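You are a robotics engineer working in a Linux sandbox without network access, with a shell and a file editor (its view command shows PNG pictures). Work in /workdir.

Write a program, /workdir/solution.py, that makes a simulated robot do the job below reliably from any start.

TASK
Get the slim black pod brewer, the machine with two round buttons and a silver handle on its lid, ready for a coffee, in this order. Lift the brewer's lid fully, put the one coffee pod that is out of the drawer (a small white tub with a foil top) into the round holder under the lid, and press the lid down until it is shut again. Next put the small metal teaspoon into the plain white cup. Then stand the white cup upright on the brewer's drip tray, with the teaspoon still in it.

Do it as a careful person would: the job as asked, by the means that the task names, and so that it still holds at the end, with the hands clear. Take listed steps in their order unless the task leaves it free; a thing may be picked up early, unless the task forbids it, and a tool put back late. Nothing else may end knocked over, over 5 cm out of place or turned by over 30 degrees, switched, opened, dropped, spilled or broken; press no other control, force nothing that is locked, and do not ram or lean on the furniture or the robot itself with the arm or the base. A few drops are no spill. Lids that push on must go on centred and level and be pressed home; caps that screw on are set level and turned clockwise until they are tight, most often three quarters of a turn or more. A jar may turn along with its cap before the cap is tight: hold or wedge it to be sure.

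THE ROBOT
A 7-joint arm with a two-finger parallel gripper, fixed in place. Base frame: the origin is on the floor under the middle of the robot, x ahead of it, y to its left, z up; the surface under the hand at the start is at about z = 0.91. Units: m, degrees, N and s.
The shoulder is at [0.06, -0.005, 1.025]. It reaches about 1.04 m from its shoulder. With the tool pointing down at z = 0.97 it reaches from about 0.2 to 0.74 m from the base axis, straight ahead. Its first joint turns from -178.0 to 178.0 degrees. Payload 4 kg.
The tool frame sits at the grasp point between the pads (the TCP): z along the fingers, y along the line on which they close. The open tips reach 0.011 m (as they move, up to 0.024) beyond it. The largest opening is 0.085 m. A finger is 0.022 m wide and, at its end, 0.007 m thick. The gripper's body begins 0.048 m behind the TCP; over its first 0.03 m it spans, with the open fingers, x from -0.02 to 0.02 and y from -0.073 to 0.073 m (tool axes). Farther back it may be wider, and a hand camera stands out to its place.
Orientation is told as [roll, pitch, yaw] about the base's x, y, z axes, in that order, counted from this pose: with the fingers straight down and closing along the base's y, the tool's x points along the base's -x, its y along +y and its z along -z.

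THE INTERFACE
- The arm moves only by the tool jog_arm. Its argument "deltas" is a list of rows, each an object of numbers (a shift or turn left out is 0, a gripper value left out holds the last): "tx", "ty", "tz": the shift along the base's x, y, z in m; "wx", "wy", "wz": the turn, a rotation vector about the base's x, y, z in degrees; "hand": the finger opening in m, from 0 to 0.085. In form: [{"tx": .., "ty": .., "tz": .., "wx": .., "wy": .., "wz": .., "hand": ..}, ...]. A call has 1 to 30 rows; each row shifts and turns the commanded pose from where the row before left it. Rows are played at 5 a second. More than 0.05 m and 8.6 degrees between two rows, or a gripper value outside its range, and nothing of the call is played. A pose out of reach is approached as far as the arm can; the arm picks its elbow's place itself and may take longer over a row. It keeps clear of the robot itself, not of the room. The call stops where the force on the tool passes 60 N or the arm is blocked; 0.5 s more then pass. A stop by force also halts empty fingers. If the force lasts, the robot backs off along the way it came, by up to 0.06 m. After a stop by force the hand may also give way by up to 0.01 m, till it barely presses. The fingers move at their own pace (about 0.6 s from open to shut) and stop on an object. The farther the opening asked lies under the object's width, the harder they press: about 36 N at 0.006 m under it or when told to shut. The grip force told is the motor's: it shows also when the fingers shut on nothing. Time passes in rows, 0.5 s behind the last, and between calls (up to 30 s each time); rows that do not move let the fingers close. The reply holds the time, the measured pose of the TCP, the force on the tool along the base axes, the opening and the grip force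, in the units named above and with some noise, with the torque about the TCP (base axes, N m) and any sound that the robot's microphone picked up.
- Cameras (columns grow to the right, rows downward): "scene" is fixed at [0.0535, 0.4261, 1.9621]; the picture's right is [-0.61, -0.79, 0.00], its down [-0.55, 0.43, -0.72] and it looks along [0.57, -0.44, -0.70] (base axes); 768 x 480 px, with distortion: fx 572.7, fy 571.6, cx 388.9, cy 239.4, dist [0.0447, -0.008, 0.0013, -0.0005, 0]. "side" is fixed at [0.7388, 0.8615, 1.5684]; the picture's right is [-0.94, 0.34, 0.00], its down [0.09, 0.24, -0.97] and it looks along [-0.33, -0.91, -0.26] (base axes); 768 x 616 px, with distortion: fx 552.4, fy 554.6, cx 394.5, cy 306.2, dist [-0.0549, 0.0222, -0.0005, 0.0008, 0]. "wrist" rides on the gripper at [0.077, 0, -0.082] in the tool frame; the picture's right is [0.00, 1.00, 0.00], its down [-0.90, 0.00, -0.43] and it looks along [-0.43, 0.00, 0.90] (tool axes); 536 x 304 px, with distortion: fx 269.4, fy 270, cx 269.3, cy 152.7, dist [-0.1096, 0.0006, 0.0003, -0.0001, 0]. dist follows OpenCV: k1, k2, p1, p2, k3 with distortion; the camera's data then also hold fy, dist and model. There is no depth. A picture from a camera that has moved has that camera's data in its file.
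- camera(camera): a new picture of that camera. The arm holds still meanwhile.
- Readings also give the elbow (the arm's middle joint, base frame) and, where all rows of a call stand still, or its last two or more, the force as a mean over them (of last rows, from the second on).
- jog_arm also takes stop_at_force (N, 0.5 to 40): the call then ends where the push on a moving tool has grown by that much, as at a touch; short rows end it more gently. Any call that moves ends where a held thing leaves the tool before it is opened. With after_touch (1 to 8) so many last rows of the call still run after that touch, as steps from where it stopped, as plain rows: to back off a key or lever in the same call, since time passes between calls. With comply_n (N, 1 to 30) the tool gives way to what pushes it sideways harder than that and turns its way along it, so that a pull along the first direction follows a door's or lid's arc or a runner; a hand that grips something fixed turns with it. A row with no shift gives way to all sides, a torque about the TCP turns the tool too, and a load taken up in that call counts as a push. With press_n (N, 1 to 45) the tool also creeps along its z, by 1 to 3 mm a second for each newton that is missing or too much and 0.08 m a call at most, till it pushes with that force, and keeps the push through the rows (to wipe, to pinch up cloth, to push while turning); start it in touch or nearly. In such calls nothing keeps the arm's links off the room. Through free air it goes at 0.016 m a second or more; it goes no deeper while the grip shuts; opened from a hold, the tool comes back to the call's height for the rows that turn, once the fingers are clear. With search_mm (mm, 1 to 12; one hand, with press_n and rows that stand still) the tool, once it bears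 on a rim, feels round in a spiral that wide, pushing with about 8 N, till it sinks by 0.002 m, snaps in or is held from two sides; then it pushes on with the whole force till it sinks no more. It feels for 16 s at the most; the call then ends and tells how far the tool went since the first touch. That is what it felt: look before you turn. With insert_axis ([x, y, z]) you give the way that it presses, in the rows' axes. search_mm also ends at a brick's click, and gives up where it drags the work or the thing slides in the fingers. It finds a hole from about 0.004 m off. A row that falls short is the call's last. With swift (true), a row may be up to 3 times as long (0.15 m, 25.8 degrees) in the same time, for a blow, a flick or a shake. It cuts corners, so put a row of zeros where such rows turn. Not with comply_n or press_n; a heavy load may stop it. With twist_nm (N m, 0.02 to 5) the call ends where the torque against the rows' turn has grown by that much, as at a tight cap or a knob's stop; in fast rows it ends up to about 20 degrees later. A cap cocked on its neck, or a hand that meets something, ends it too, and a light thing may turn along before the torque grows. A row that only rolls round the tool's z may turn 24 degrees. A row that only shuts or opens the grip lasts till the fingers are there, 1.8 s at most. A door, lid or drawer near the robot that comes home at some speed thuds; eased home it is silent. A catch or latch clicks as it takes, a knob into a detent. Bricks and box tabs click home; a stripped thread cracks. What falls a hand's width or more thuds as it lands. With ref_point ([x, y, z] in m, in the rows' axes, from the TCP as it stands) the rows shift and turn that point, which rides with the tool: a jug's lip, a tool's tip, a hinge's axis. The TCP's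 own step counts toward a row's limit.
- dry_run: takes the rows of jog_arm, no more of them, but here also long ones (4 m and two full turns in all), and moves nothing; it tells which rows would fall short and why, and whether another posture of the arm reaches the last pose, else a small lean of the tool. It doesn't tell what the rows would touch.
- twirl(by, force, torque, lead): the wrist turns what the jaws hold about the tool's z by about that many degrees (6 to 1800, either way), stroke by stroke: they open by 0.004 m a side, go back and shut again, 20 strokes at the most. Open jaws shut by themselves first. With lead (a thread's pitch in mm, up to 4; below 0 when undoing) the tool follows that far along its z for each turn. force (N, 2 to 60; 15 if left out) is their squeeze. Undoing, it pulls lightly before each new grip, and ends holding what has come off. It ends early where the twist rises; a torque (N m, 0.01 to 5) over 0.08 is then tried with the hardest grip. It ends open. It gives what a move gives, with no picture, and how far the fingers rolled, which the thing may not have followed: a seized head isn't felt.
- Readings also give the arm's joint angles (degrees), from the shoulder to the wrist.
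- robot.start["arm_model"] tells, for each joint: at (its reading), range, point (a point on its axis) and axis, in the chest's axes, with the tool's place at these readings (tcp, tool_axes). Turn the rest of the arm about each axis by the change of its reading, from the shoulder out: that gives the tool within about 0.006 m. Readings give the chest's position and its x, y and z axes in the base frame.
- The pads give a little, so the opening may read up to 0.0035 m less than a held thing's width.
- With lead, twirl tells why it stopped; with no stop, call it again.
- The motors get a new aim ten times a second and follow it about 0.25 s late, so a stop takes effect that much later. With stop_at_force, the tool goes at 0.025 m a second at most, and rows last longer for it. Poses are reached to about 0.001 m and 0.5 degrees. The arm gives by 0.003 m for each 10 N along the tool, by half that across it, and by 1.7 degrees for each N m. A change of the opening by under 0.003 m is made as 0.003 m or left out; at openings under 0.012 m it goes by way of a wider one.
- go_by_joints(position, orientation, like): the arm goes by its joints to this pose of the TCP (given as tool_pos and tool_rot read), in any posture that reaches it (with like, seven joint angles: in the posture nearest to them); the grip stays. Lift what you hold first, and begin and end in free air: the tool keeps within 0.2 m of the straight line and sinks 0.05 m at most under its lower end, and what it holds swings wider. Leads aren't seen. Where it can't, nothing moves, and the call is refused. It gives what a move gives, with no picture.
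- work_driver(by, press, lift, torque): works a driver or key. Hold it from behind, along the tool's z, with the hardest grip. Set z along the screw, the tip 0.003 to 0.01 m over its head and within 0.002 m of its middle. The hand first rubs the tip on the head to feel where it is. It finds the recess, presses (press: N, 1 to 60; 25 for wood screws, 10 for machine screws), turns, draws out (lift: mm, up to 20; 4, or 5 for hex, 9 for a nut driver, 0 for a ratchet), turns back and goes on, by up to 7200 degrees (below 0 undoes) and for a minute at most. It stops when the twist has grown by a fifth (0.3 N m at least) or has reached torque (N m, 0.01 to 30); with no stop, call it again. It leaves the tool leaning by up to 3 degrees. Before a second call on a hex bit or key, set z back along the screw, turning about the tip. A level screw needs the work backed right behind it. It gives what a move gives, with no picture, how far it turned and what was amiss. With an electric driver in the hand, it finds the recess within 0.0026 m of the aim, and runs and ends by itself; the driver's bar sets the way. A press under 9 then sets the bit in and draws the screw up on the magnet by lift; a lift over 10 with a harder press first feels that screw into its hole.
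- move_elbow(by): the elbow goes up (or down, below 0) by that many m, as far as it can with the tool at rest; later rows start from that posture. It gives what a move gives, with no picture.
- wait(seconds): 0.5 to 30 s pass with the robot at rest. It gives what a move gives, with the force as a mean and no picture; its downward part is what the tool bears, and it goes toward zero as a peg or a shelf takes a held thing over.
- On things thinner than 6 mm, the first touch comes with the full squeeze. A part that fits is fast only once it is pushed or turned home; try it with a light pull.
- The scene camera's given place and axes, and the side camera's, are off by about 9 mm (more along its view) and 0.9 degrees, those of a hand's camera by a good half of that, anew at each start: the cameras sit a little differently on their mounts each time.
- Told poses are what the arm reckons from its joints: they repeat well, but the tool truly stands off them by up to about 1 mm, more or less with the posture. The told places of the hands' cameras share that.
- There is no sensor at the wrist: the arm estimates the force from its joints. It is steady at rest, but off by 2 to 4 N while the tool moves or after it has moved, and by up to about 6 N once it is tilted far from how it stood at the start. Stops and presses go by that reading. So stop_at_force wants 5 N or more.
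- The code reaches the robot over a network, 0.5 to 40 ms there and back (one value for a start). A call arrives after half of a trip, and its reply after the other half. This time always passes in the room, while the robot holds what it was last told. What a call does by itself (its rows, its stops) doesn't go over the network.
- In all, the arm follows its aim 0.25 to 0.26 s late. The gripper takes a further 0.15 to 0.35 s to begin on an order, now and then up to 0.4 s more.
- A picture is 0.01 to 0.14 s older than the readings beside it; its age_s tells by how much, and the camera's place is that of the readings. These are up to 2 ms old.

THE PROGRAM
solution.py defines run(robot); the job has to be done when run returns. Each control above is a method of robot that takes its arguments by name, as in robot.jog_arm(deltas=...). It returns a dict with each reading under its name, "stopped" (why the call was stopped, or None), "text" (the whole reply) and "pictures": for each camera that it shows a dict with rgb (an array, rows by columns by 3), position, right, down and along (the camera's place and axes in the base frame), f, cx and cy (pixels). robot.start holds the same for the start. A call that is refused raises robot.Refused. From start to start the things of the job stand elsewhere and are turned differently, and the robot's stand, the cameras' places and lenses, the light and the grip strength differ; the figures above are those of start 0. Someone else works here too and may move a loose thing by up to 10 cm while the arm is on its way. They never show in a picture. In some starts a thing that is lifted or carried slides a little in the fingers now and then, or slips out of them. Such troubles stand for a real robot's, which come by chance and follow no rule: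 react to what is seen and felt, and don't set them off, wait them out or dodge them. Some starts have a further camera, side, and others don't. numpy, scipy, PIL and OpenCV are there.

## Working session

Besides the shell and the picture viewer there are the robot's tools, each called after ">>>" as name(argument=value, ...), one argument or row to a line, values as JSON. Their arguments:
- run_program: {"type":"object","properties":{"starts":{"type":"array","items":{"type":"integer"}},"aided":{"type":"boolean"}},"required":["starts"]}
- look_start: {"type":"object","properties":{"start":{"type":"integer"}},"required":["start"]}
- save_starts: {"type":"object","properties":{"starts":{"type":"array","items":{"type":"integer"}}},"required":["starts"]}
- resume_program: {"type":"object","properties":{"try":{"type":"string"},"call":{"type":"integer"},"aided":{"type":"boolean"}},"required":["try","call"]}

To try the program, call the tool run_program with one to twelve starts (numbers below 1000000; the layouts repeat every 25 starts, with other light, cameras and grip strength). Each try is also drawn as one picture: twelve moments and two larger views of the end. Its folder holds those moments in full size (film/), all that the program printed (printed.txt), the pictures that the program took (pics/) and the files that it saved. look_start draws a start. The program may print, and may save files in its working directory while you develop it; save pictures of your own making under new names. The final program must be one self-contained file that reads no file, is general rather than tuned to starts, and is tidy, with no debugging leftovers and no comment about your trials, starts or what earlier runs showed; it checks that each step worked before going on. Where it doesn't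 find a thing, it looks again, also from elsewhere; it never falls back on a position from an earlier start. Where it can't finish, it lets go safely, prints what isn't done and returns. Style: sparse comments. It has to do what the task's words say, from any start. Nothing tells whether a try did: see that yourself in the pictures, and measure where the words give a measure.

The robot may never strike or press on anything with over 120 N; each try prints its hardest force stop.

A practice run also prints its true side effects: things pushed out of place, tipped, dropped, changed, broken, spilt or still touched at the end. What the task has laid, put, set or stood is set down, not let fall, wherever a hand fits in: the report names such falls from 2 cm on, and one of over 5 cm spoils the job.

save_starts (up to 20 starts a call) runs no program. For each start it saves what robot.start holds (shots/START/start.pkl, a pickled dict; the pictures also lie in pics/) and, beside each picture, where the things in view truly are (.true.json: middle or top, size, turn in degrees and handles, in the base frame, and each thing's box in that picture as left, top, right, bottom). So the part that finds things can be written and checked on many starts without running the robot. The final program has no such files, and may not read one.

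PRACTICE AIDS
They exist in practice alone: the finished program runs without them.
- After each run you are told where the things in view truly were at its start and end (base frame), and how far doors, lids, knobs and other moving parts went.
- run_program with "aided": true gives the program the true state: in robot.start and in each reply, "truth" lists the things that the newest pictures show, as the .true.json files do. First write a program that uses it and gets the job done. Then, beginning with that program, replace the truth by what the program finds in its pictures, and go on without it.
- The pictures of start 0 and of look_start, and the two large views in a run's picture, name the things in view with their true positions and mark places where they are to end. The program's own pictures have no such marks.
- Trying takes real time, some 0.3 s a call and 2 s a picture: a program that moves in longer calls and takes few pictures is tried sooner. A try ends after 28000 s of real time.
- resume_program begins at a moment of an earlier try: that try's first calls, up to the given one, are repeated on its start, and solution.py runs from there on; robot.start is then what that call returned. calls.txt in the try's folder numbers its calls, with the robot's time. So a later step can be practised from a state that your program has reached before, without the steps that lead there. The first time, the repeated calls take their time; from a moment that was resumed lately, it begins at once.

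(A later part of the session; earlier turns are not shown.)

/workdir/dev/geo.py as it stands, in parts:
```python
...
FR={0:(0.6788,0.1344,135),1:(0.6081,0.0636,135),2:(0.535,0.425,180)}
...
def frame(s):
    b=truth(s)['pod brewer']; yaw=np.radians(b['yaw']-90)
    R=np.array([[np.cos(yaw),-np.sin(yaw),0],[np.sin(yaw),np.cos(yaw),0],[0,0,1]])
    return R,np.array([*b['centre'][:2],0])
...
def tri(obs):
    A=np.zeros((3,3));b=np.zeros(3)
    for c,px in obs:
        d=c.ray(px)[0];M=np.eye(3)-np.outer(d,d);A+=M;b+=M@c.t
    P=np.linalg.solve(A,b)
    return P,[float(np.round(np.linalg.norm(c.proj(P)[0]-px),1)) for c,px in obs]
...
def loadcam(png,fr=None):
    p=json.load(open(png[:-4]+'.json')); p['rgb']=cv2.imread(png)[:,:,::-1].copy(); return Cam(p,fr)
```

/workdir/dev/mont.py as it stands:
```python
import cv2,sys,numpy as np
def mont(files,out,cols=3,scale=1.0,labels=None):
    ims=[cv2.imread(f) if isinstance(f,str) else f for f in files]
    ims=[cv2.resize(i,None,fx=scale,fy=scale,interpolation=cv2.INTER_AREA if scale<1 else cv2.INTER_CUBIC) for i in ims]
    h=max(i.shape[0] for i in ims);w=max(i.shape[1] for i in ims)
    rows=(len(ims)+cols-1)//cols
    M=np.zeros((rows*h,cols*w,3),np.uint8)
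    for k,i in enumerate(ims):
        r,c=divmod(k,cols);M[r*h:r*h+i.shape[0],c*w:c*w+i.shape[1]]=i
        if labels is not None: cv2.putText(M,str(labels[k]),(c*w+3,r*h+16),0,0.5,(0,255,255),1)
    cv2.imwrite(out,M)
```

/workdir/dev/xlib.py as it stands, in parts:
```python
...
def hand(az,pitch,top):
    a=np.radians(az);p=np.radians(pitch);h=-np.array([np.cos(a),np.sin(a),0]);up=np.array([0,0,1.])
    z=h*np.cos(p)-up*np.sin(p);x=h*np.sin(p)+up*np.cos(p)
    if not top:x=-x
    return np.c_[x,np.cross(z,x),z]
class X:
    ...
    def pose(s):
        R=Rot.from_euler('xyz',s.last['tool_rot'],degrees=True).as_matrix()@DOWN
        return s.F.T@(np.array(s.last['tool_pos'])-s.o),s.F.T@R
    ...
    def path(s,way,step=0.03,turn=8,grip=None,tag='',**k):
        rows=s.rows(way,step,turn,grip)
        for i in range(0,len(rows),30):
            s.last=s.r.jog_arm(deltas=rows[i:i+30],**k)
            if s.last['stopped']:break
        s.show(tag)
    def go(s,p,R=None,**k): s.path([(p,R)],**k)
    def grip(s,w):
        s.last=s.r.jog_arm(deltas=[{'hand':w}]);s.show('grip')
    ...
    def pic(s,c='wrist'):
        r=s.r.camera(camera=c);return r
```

View /workdir/v/a.png

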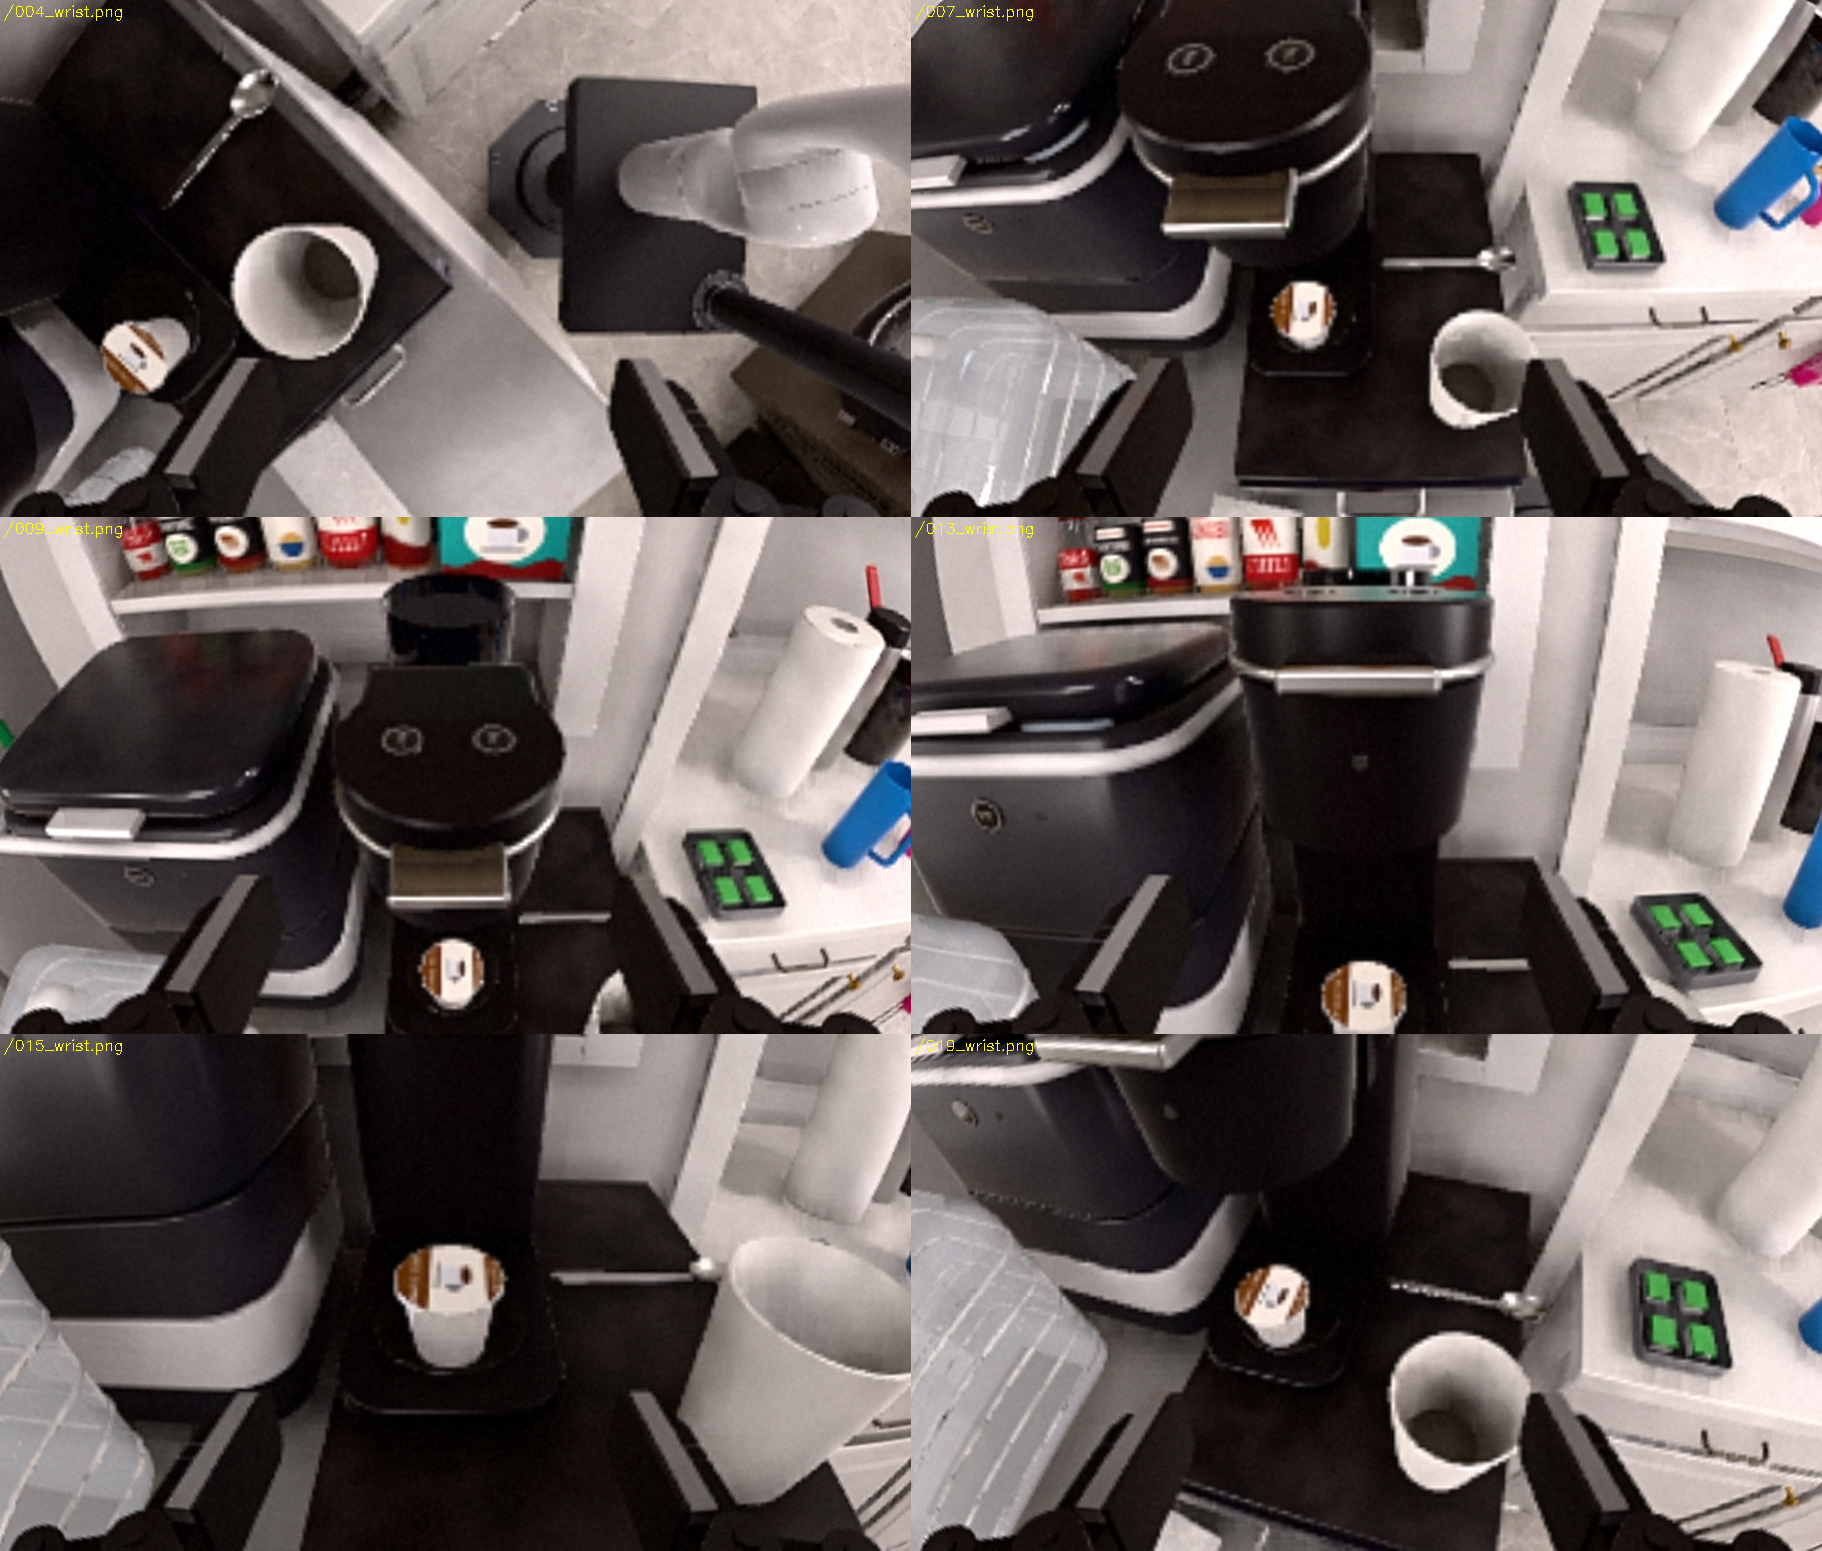

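View /workdir/runs/003_start1/film.png

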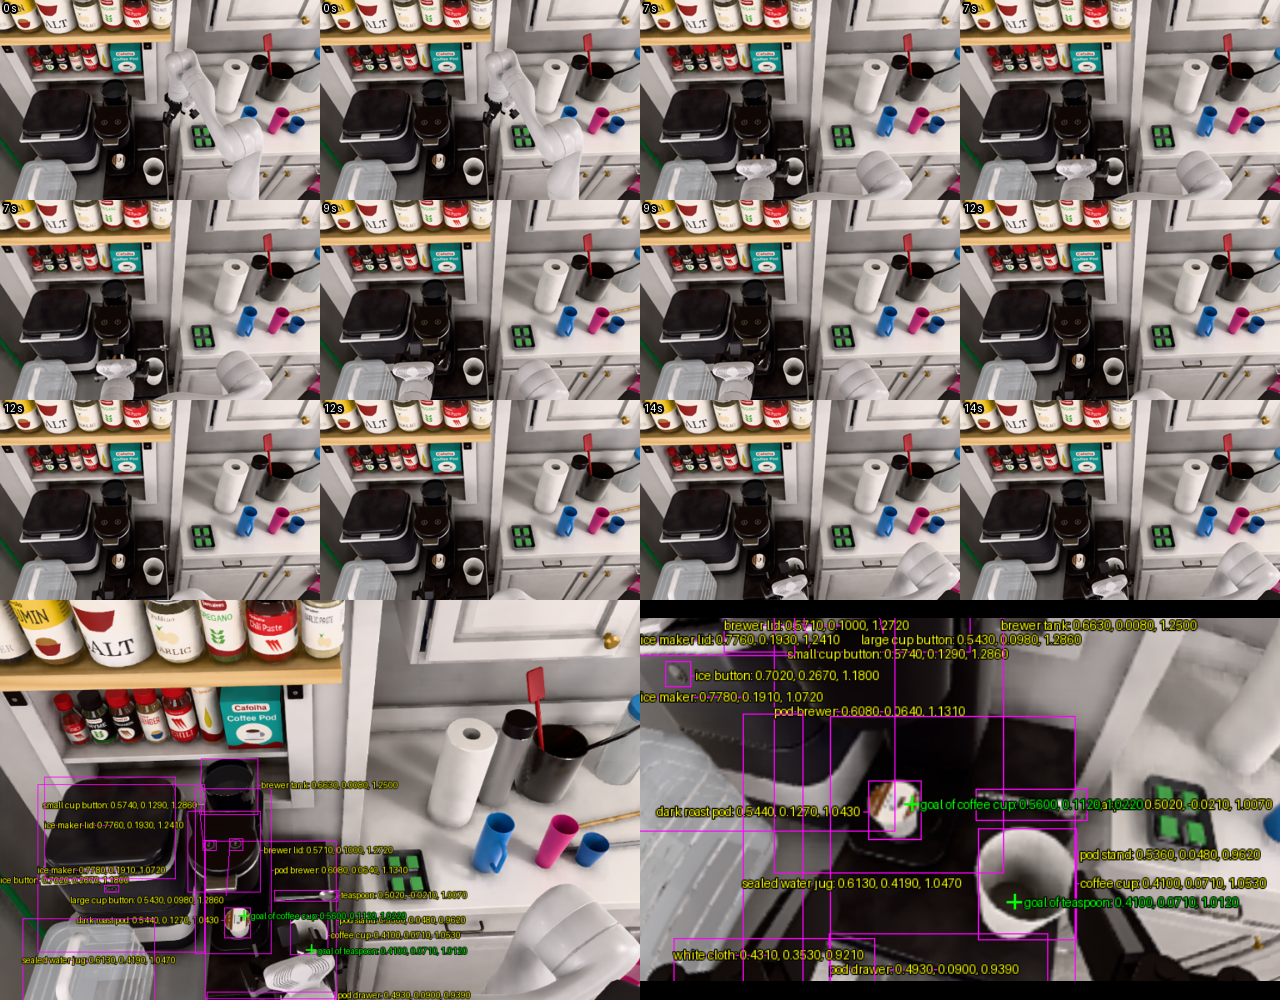

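```bash
cd /workdir/dev; python3 - <<'E'
from geo import *
np.set_printoptions(precision=4,suppress=True)
fr=frame(1); fr=(fr[0],np.array([0.6081,0.0636,0]))
L=lambda n:loadcam(f'../runs/003_start1/pics/{n:03d}_wrist.png',fr)
off={4:(0,0),7:(911,0),9:(0,517),13:(911,517),15:(0,1034),19:(911,1034)}
def T(name,**k):
    o=[(L(int(n[1:])),(np.array(v)-off[int(n[1:])]+.5)/1.7-.5) for n,v in k.items()]
    print(name,*tri(o))
T('btnL',a7=(1189,59),a9=(401,741))
T('btnR',a7=(1289,54),a9=(494,739))
T('tab FL',a7=(1164,230),a9=(389,904),a13=(1275,682))
T('tab FR',a7=(1290,230),a9=(507,902),a13=(1442,680))
T('tab BL',a7=(1175,174),a9=(394,846))
T('tab BR',a7=(1298,171),a9=(504,845))
T('pod',a4=(134,357),a7=(1302,312),a9=(452,972),a15=(449,1279),a19=(1272,1296))
T('spoon end',a4=(166,206),a7=(1383,264),a9=(520,918),a13=(1450,965),a15=(552,1279),a19=(1391,1284))
T('led',a13=(1359,762),a19=(1170,1111))
T('stand BR',a7=(1478,153),a9=(602,808),a13=(1533,859),a15=(645,1183),a19=(1530,1193))
E
cat > e2.py <<'E'
def arc(a,r=0.140,h=-0.028):
    a=np.radians(a);return np.array([-0.005+r*np.cos(a)-h*np.sin(a),0,1.289+r*np.sin(a)+h*np.cos(a)])
def run(robot):
    x=X(robot,1)
    x.grip(0)
    x.pic()
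    H=hand(0,0,1)
    x.go([.134,0,1.235],H)
    x.pic();x.pic('side')
    x.go([.134,0,1.27],H,stop_at_force=8,step=0.005)
    x.pic();x.pic('side')
    for a in range(5,95,5):
        p=arc(a,0.130,-0.028)+np.array([0.02,0,-0.011])
        x.go(p,H,step=0.01,tag=str(a))
        if a%20==0:x.pic();x.pic('side')
        r=robot.camera(camera='scene') if a%10==0 else x.last
        print([t['now'] for t in r['truth'] if t['name']=='brewer lid'] if isinstance(r['truth'],list) else r['truth'])
        if x.last['stopped'] or np.linalg.norm(x.last['force'])>30:break
    x.go([.16,0,1.38],H)
    x.pic();x.pic('side')
    x.grip(0.085)
    x.go([.16,0,1.33],hand(0,30,1))
    x.pic();x.pic('side');x.pic('scene')
    x.go([.12,0,1.30],hand(0,35,1))
    x.pic()
    x.go([.14,0.04,1.28],hand(20,15,1))
    x.pic()
E
cat xlib.py e2.py > ../solution.py
```

```text
btnL [ 0.0744 -0.027   1.2871] [0.8, 0.7]
btnR [0.0764 0.0171 1.2893] [0.4, 0.4]
tab FL [ 0.1475 -0.0289  1.264 ] [1.8, 1.3, 0.7]
tab FR [0.1476 0.0201 1.2642] [0.6, 1.2, 1.4]
tab BL [ 0.1241 -0.0277  1.2706] [0.3, 0.3]
tab BR [0.1178 0.0206 1.2627] [0.9, 0.8]
pod [ 0.0947 -0.0056  1.063 ] [6.0, 1.6, 2.5, 1.3, 1.5]
spoon end [0.0186 0.0635 1.0017] [3.6, 0.8, 0.5, 0.5, 0.1, 2.3]
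led [ 0.1242 -0.0049  1.2279] [0.8, 0.8]
stand BR [-0.1304  0.1793  0.9994] [0.3, 1.3, 0.6, 1.0, 0.9]
```

>>> resume_program(
  try="003_start1",
  call=11,
  aided=true,
)

```text
start 1: the program ran to its end; ended at 41 s after 55 calls; force stops 0; side effects: none; picture: runs/004_start1/film.png
truly, at the start (base frame, m): brewer lid middle [0.571, 0.1, 1.272], turned to 0.0 degrees (shut 0.0, open 80.0); dark roast pod middle [0.544, 0.127, 1.043], turned 135.0 degrees; teaspoon middle [0.502, -0.021, 1.007], turned 135.0 degrees; coffee cup middle [0.41, 0.071, 1.053], turned 135.0 degrees; brewer's drip tray top [0.56, 0.112, 1.022], turned 135.0 degrees; pod brewer middle [0.608, 0.064, 1.131], turned -135.0 degrees; dishwasher tablet middle [0.397, -0.225, 0.922], turned 135.0 degrees; pod stand middle [0.536, 0.048, 0.962], turned -135.0 degrees; dishwasher tablet middle [0.44, -0.267, 0.922], turned 135.0 degrees; tablet tray middle [0.403, -0.262, 0.922], turned 135.0 degrees; brewer tank middle [0.663, 0.008, 1.25], turned -135.0 degrees; dishwasher tablet middle [0.366, -0.256, 0.922], turned 135.0 degrees; dishwasher tablet middle [0.409, -0.298, 0.922], turned 135.0 degrees; large cup button middle [0.543, 0.098, 1.286], slid to -0.0 (shut 0.0, open 0.002); pod drawer middle [0.493, 0.09, 0.939], slid to 0.0 (shut 0.0, open 0.25); coffee pod box middle [0.727, -0.122, 1.332], turned -135.0 degrees
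truly, at the end (base frame, m): brewer lid middle [0.599, 0.072, 1.342], turned to 79.8 degrees (shut 0.0, open 80.0); dark roast pod middle [0.55, 0.121, 1.043], turned 135.0 degrees; teaspoon middle [0.502, -0.021, 1.007], turned 135.0 degrees; coffee cup middle [0.41, 0.071, 1.053], turned 135.0 degrees; brewer's drip tray top [0.566, 0.105, 1.022], turned 135.0 degrees; large cup button middle [0.591, 0.049, 1.362], slid to -0.0 (shut 0.0, open 0.002); brewer tank middle [0.67, 0.002, 1.25], turned -135.0 degrees; pod brewer middle [0.614, 0.057, 1.131], turned -135.0 degrees; ice button middle [0.702, 0.267, 1.18], slid to -0.0 (shut 0.0, open 0.002); ice maker lid middle [0.776, 0.193, 1.241], turned to -0.0 degrees (shut 0.0, open 85.0); pod stand middle [0.536, 0.048, 0.962], turned -135.0 degrees; pod drawer middle [0.493, 0.09, 0.939], slid to 0.0 (shut 0.0, open 0.25); coffee pod box middle [0.727, -0.122, 1.332], turned -135.0 degrees; oil spray canister middle [0.788, -0.06, 1.372], turned -135.0 degrees; chili jar middle [0.827, -0.021, 1.34], turned -135.0 degrees; ice maker reservoir middle [0.841, 0.191, 1.154], turned -135.0 degrees
truly, parts that move: brewer lid turns from 0 (shut) to 80 (open) degrees: 0 at the start, 0 to 80 on the way, 79.8 at the end; large cup button slides from 0 (shut) to 2 (open) mm: -0 at the start, -0 to -0 on the way, -0 at the end; pod drawer slides from 0 (shut) to 250 (open) mm: 0 at the start, 0 to 0 on the way, 0 at the end; small cup button slides from 0 (shut) to 2 (open) mm: -0 at the start, -0 to -0 on the way, -0 at the end; ice button slides from 0 (shut) to 2 (open) mm: -0 at the start, -0 to -0 on the way, -0 at the end; ice maker lid turns from 0 (shut) to 85 (open) degrees: -0 at the start, -0 to -0 on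 the way, -0 at the end
.1271 -0.0001  1.3497] z [-1.  0.  0.] F [ 2.  -0.3 -1.2] M [ 0.23 -0.03  0.58] w 0.0 20.9 q [60.2, 19.0, 4.5, 84.4, 86.1, 100.6, -103.4] stop None {}
[43.6]
50 t 26.6 p [ 0.1194 -0.0001  1.3599] z [-1.  0.  0.] F [ 3.   0.1 -0.3] M [0.04 0.02 0.5 ] w 0.0 22.2 q [59.5, 18.5, 4.8, 83.2, 86.5, 99.7, -101.7] stop None {}
[48.9]
55 t 27.6 p [0.1128 0.0002 1.3681] z [-1.  0.  0.] F [ 2.1 -0.6 -1.1] M [0.1  0.14 0.54] w 0.0 21.2 q [58.8, 18.1, 5.0, 82.3, 86.9, 98.8, -100.3] stop None {}
[53.4]
60 t 28.5 p [0.1034 0.0005 1.3763] z [-1. -0. -0.] F [0.8 1.2 0. ] M [0.23 0.25 0.64] w 0.0 22.0 q [57.9, 17.4, 5.3, 81.5, 87.1, 97.3, -99.2] stop None {}
[58.8]
65 t 29.5 p [ 0.0962 -0.0004  1.3835] z [-1. -0. -0.] F [ 1.5 -0.1 -1.4] M [0.16 0.38 0.4 ] w 0.0 21.2 q [57.1, 17.2, 5.6, 80.4, 87.3, 96.4, -97.8] stop None {}
[62.9]
70 t 30.4 p [ 0.0856 -0.0001  1.3912] z [-1.   -0.    0.01] F [2.1 1.1 0.9] M [-0.01  0.08  0.59] w 0.0 21.5 q [56.1, 16.9, 6.1, 80.1, 88.0, 94.9, -96.5] stop None {}
[68.8]
75 t 31.4 p [0.0756 0.0004 1.3958] z [-1.    0.01 -0.  ] F [1.6 0.6 0.3] M [0.08 0.06 0.43] w 0.0 21.7 q [55.0, 17.0, 6.5, 78.6, 87.6, 94.0, -95.6] stop None {}
[74.1]
80 t 32.3 p [0.0658 0.0002 1.4016] z [-1. -0. -0.] F [ 1.9  1.1 -0.1] M [0.16 0.06 0.59] w 0.0 22.6 q [54.0, 16.4, 6.8, 78.4, 87.8, 92.1, -94.8] stop None {}
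[79.1]
85 t 33.3 p [ 0.0568 -0.0009  1.4053] z [-1.   -0.01 -0.  ] F [6.7 1.3 1.3] M [ 0.16 -0.04  0.55] w 0.0 20.7 q [53.0, 16.3, 7.1, 77.9, 87.9, 90.7, -94.3] stop None {}
[80.0]
90 t 34.2 p [ 0.0433 -0.0008  1.4093] z [-1. -0.  0.] F [ 6.7 -0.8  3.4] M [0.13 0.08 0.42] w 0.0 20.5 q [51.6, 16.3, 7.6, 77.4, 88.1, 89.0, -93.9] stop None {}
[80.0]
 t 35.8 p [0.1567 0.0014 1.3781] z [-1.  0. -0.] F [ 0.1  2.  -0.5] M [ 0.16 -0.02  0.78] w 0.0 22.1 q [63.1, 19.1, 3.4, 78.6, 86.5, 104.9, -97.9] stop None {}
grip t 37.3 p [0.1565 0.0013 1.3779] z [-1.    0.01 -0.  ] F [-0.1  2.  -0.8] M [0.19 0.06 0.79] w 0.0851 0.0 q [63.1, 19.2, 3.4, 78.5, 86.5, 104.9, -97.9] stop None {}
 t 38.7 p [ 0.1603 -0.0005  1.3304] z [-0.87  0.   -0.5 ] F [0.9 0.2 1.5] M [-0.04 -0.08  0.28] w 0.0851 0.1 q [56.2, 18.5, 0.0, 60.5, 61.9, 105.1, -85.4] stop None {}
 t 39.6 p [0.1196 0.0008 1.2995] z [-0.82  0.   -0.58] F [ 1.5  0.9 -0.2] M [0.03 0.01 0.36] w 0.0851 0.0 q [49.2, 16.9, 0.6, 63.8, 55.4, 98.3, -84.3] stop None {}
 t 41.0 p [0.1403 0.0389 1.2801] z [-0.91 -0.34 -0.26] F [0.8 1.1 0.3] M [-0.01  0.15  0.4 ] w 0.0851 0.3 q [55.4, -0.2, -4.4, 105.9, 76.8, 80.8, -104.2] stop None {}
```

```bash
cd /workdir; head -32 runs/004_start1/printed.txt | cut -c1-130; cd dev; python3 -c "
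from mont import *
import glob
f=sorted(glob.glob('../runs/004_start1/pics/*wrist.png'));print(f)
g=lambda x:(255*(cv2.imread(x)/255.)**.7).astype(np.uint8)
f=[f[i] for i in (-11,-9,-4,-3,-2,-1)]
mont([g(x) for x in f],'../v/a.png',2,1.7,[x[-14:] for x in f])
f=sorted(glob.glob('../runs/004_start1/pics/*side.png'));print(f)
f=[f[i] for i in (-8,-7,-5,-3,-2,-1)]
mont([g(x)[130:560,230:620] for x in f],'../v/b.png',3,1.5,[x[-14:] for x in f])
"
```

```text
grip t 12.2 p [ 0.1999 -0.0009  1.2198] z [-1.   -0.01 -0.  ] F [1.8 0.6 0.3] M [0.01 0.01 0.5 ] w 0.0 22.1 q [66.8, 28.4, 1.2, 95
 t 13.3 p [ 0.1359 -0.0003  1.2347] z [-1.  0. -0.] F [ 6.   0.5 -2.1] M [ 0.18 -0.03  0.53] w 0.0 22.3 q [60.6, 25.2, 3.4, 97.3, 
 t 16.3 p [0.1335 0.0007 1.271 ] z [-1.    0.01  0.  ] F [0.8 0.1 0.3] M [ 0.04 -0.15  0.51] w 0.0 22.1 q [60.6, 23.0, 3.8, 93.9, 
5 t 18.0 p [ 0.1461 -0.      1.261 ] z [-1. -0.  0.] F [1.3 0.8 0.4] M [ 0.11 -0.05  0.63] w 0.0 22.2 q [61.8, 23.8, 3.3, 94.6, 82
[12.2]
10 t 18.9 p [ 0.1483 -0.0001  1.2733] z [-1. -0. -0.] F [-0.   1.1 -1.1] M [0.15 0.15 0.68] w 0.0 22.4 q [62.0, 23.0, 3.1, 92.9, 8
[12.2]
15 t 19.9 p [ 0.1477 -0.0002  1.2838] z [-1. -0.  0.] F [ 1.6  1.  -0.5] M [-0.01  0.11  0.72] w 0.0 20.7 q [62.1, 22.4, 3.3, 92.1
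[14.4]
20 t 20.9 p [0.1466 0.0002 1.2968] z [-1.  0.  0.] F [ 1.5  1.8 -1.7] M [-0.04  0.02  0.45] w 0.0 21.3 q [62.0, 21.9, 3.5, 90.3, 8
[19.9]
25 t 21.9 p [ 0.1447 -0.0005  1.3075] z [-1. -0.  0.] F [ 2.5  0.4 -1.9] M [0.18 0.01 0.47] w 0.0 21.2 q [61.8, 21.3, 3.6, 89.1, 8
[24.2]
30 t 22.8 p [0.1417 0.0007 1.3194] z [-1. -0.  0.] F [ 1.1  1.6 -2.2] M [0.13 0.18 0.92] w 0.0 20.7 q [61.6, 20.5, 3.8, 87.9, 84.5
[29.4]
35 t 23.8 p [ 0.1378 -0.0004  1.3289] z [-1.  0.  0.] F [ 2.3  1.2 -1.3] M [0.16 0.11 0.82] w 0.0 21.2 q [61.2, 20.1, 4.0, 86.7, 8
[33.8]
40 t 24.7 p [0.1324 0.0003 1.341 ] z [-1.   -0.01  0.  ] F [ 2.1  1.  -1.5] M [0.05 0.08 0.87] w 0.0 21.0 q [60.8, 19.1, 4.1, 85.9
[39.2]
45 t 25.7 p [ 0.1271 -0.0001  1.3497] z [-1.  0.  0.] F [ 2.  -0.3 -1.2] M [ 0.23 -0.03  0.58] w 0.0 20.9 q [60.2, 19.0, 4.5, 84.4
[43.6]
50 t 26.6 p [ 0.1194 -0.0001  1.3599] z [-1.  0.  0.] F [ 3.   0.1 -0.3] M [0.04 0.02 0.5 ] w 0.0 22.2 q [59.5, 18.5, 4.8, 83.2, 8
[48.9]
55 t 27.6 p [0.1128 0.0002 1.3681] z [-1.  0.  0.] F [ 2.1 -0.6 -1.1] M [0.1  0.14 0.54] w 0.0 21.2 q [58.8, 18.1, 5.0, 82.3, 86.9
[53.4]
60 t 28.5 p [0.1034 0.0005 1.3763] z [-1. -0. -0.] F [0.8 1.2 0. ] M [0.23 0.25 0.64] w 0.0 22.0 q [57.9, 17.4, 5.3, 81.5, 87.1, 9
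[58.8]
65 t 29.5 p [ 0.0962 -0.0004  1.3835] z [-1. -0. -0.] F [ 1.5 -0.1 -1.4] M [0.16 0.38 0.4 ] w 0.0 21.2 q [57.1, 17.2, 5.6, 80.4, 8
[62.9]
70 t 30.4 p [ 0.0856 -0.0001  1.3912] z [-1.   -0.    0.01] F [2.1 1.1 0.9] M [-0.01  0.08  0.59] w 0.0 21.5 q [56.1, 16.9, 6.1, 8
[68.8]
75 t 31.4 p [0.0756 0.0004 1.3958] z [-1.    0.01 -0.  ] F [1.6 0.6 0.3] M [0.08 0.06 0.43] w 0.0 21.7 q [55.0, 17.0, 6.5, 78.6, 8
['../runs/004_start1/pics/015_wrist.png', '../runs/004_start1/pics/018_wrist.png', '../runs/004_start1/pics/021_wrist.png', '../runs/004_start1/pics/029_wrist.png', '../runs/004_start1/pics/037_wrist.png', '../runs/004_start1/pics/045_wrist.png', '../runs/004_start1/pics/053_wrist.png', '../runs/004_start1/pics/060_wrist.png', '../runs/004_start1/pics/064_wrist.png', '../runs/004_start1/pics/068_wrist.png', '../runs/004_start1/pics/070_wrist.png']
['../runs/004_start1/pics/019_side.png', '../runs/004_start1/pics/022_side.png', '../runs/004_start1/pics/030_side.png', '../runs/004_start1/pics/038_side.png', '../runs/004_start1/pics/046_side.png', '../runs/004_start1/pics/054_side.png', '../runs/004_start1/pics/061_side.png', '../runs/004_start1/pics/065_side.png']
```

View /workdir/v/a.png

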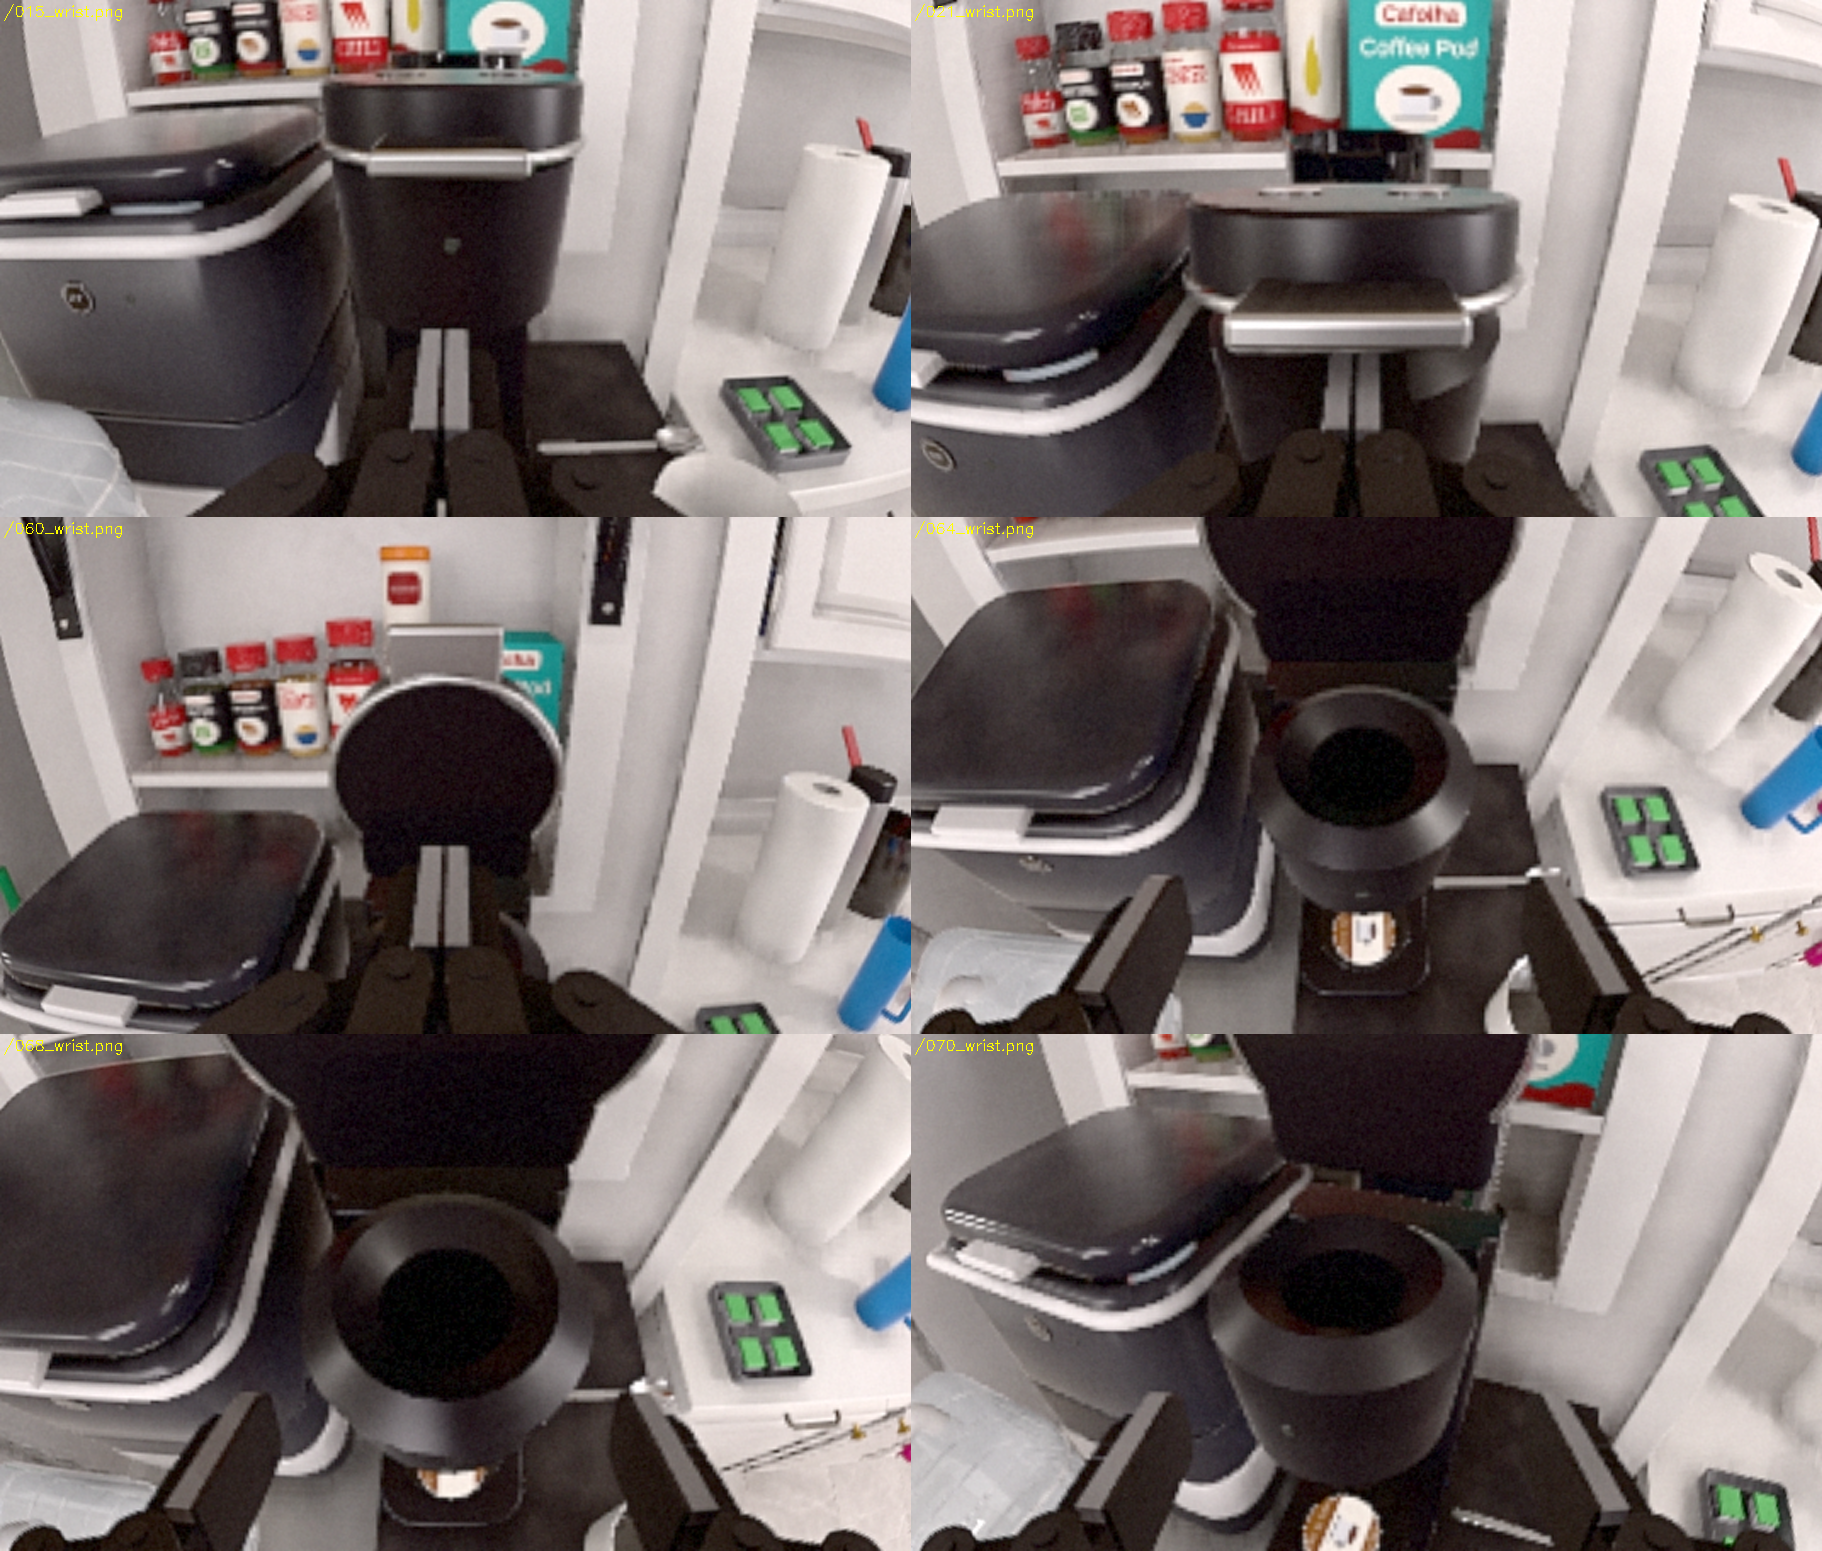

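View /workdir/v/b.png

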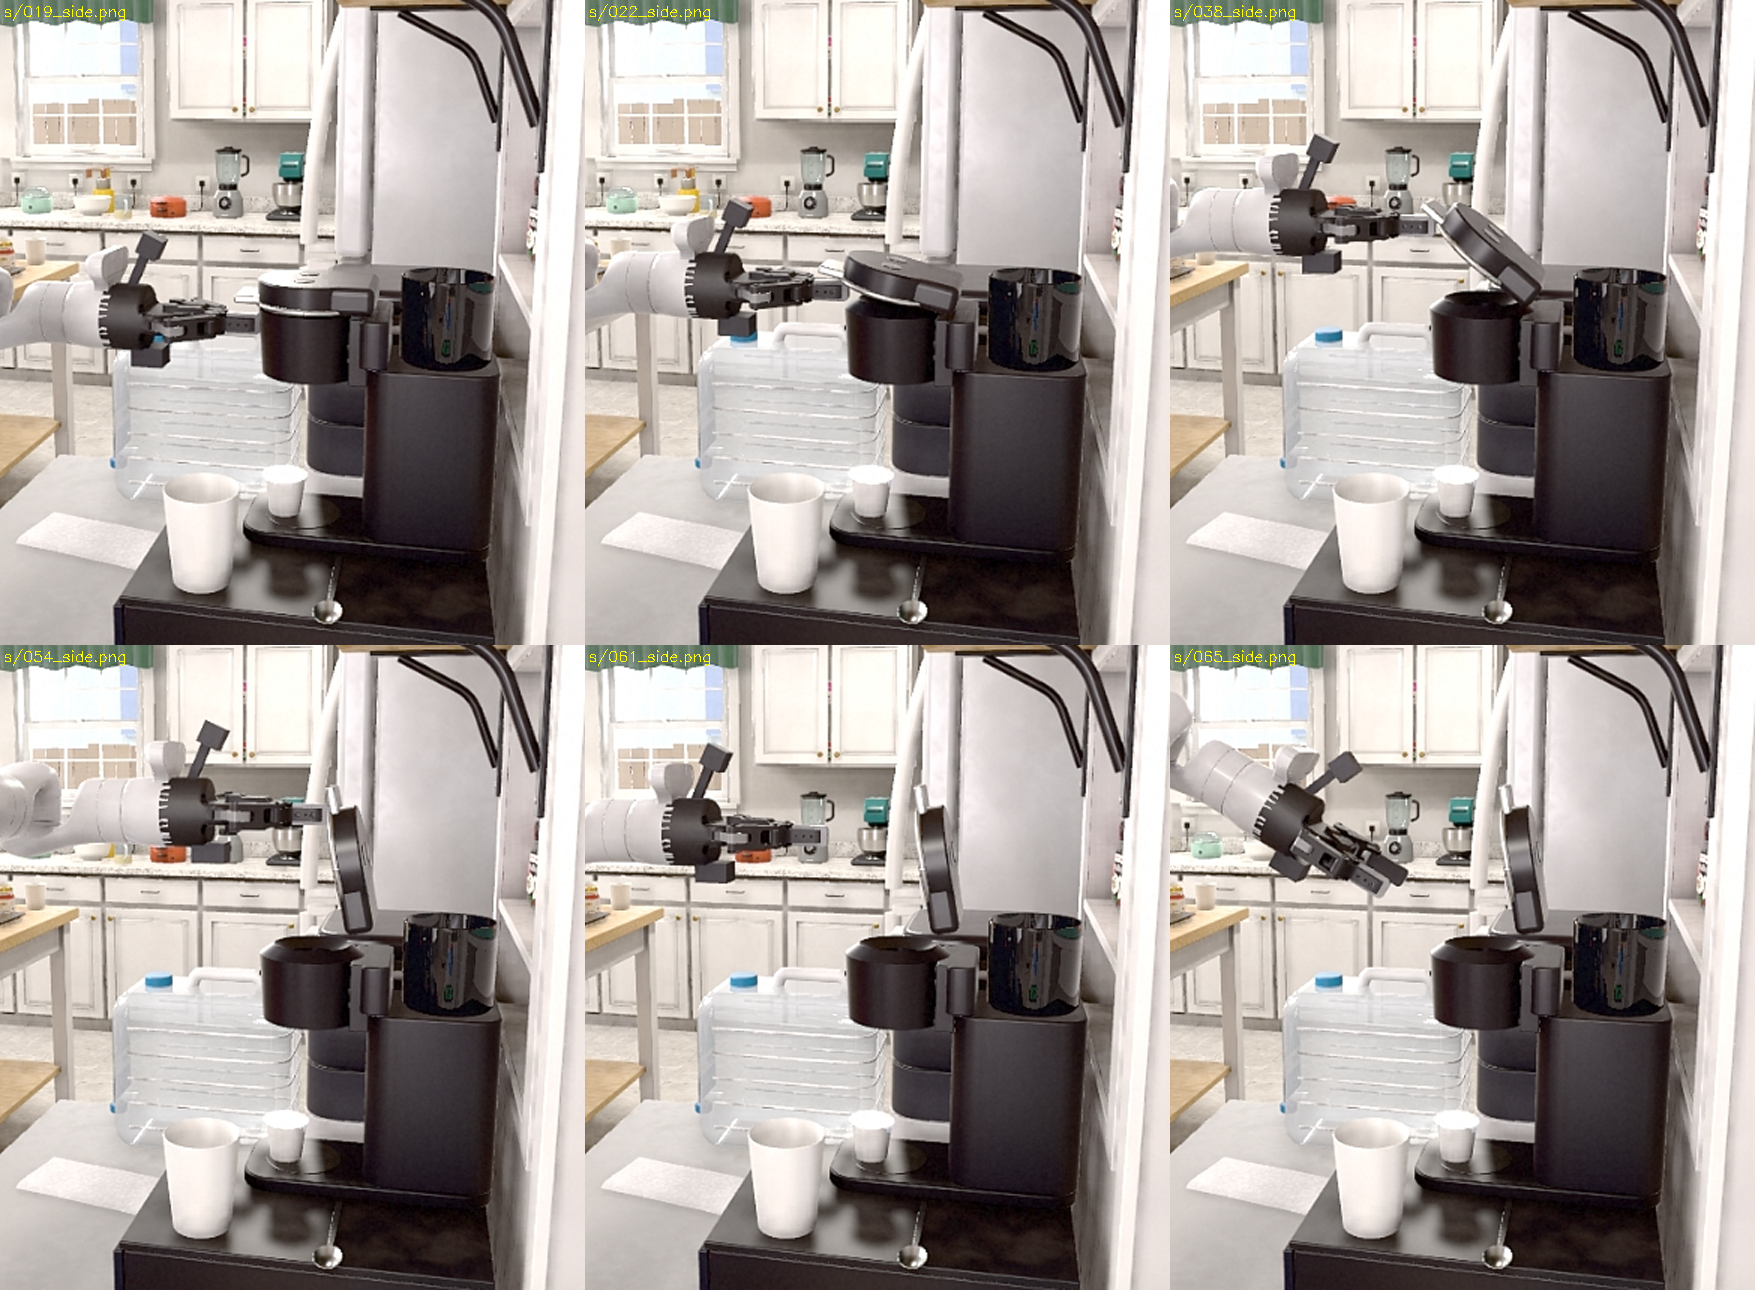

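```bash
cd /workdir/dev; cat >> xlib.py <<'E'
    def tr(s,*names):
        for t in s.last.get('truth',[]):
            if t['name'] in names:
                print('    ',t['name'],s.F.T@(np.array(t['centre'])-s.o),{k:t[k] for k in ('now','tilt','yaw','foot_top_z','size') if k in t})
    def pic(s,c='wrist'):
        s.last=s.r.camera(camera=c);return s.last
def arc(a,r,h):
    a=np.radians(a);return np.array([-0.005+r*np.cos(a)-h*np.sin(a),0,1.289+r*np.sin(a)+h*np.cos(a)])
E
sed -i 's/^def arc/def arc/' xlib.py
cat > e3.py <<'E'
def run(robot):
    x=X(robot,1)
    x.grip(0)
    H=hand(0,0,1)
    tip=np.array([0.024,0,-0.011])
    x.go([.160,0,1.24],H)
    x.path([(arc(a,0.140,-0.028)+tip,H) for a in range(0,81,4)],step=0.02)
    x.pic('side');x.tr('brewer lid','pod brewer')
    x.go([.17,0,1.40],H,grip=0.085)
    x.go([.15,0,1.32],hand(0,30,1))
    x.pic()
    P=hand(0,20,1)
    x.path([([.2,0,1.25],P),([.19,0,1.10],P)])
    x.pic()
    x.go([.14,0,1.075],P,grip=0.06)
    x.pic()
    g=np.array([.09,0,1.065+0.001])-0.008*P[:,2]
    x.go(g,P,step=0.015)
    x.pic();x.pic('side');x.tr('dark roast pod')
    x.grip(0.046)
    for w in (0.043,0.040,0.037):
        x.grip(w);x.tr('dark roast pod')
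        if x.last['grasp_force']>10:break
    x.go(g+[0,0,0.01],P,step=0.01)
    x.pic();x.pic('side');x.tr('dark roast pod')
    x.path([([.18,0,1.09],P),([.19,0,1.32],P),([.075,0,1.32],P)])
    x.pic();x.pic('side');x.tr('dark roast pod')
    x.go([.075,0,1.25],P,step=0.005,stop_at_force=6)
    x.pic();x.pic('side');x.tr('dark roast pod','pod brewer')
    x.go(x.pose()[0]+[0,0,0.003],P)
    x.grip(0.052);x.tr('dark roast pod','pod brewer')
    x.go([.1,0,1.31],P)
    x.go([.15,0,1.32],hand(0,30,1),grip=0)
    x.pic();x.pic('side');x.tr('dark roast pod','pod brewer')
E
cat xlib.py e3.py > ../solution.py
```

```text
(no output)
```

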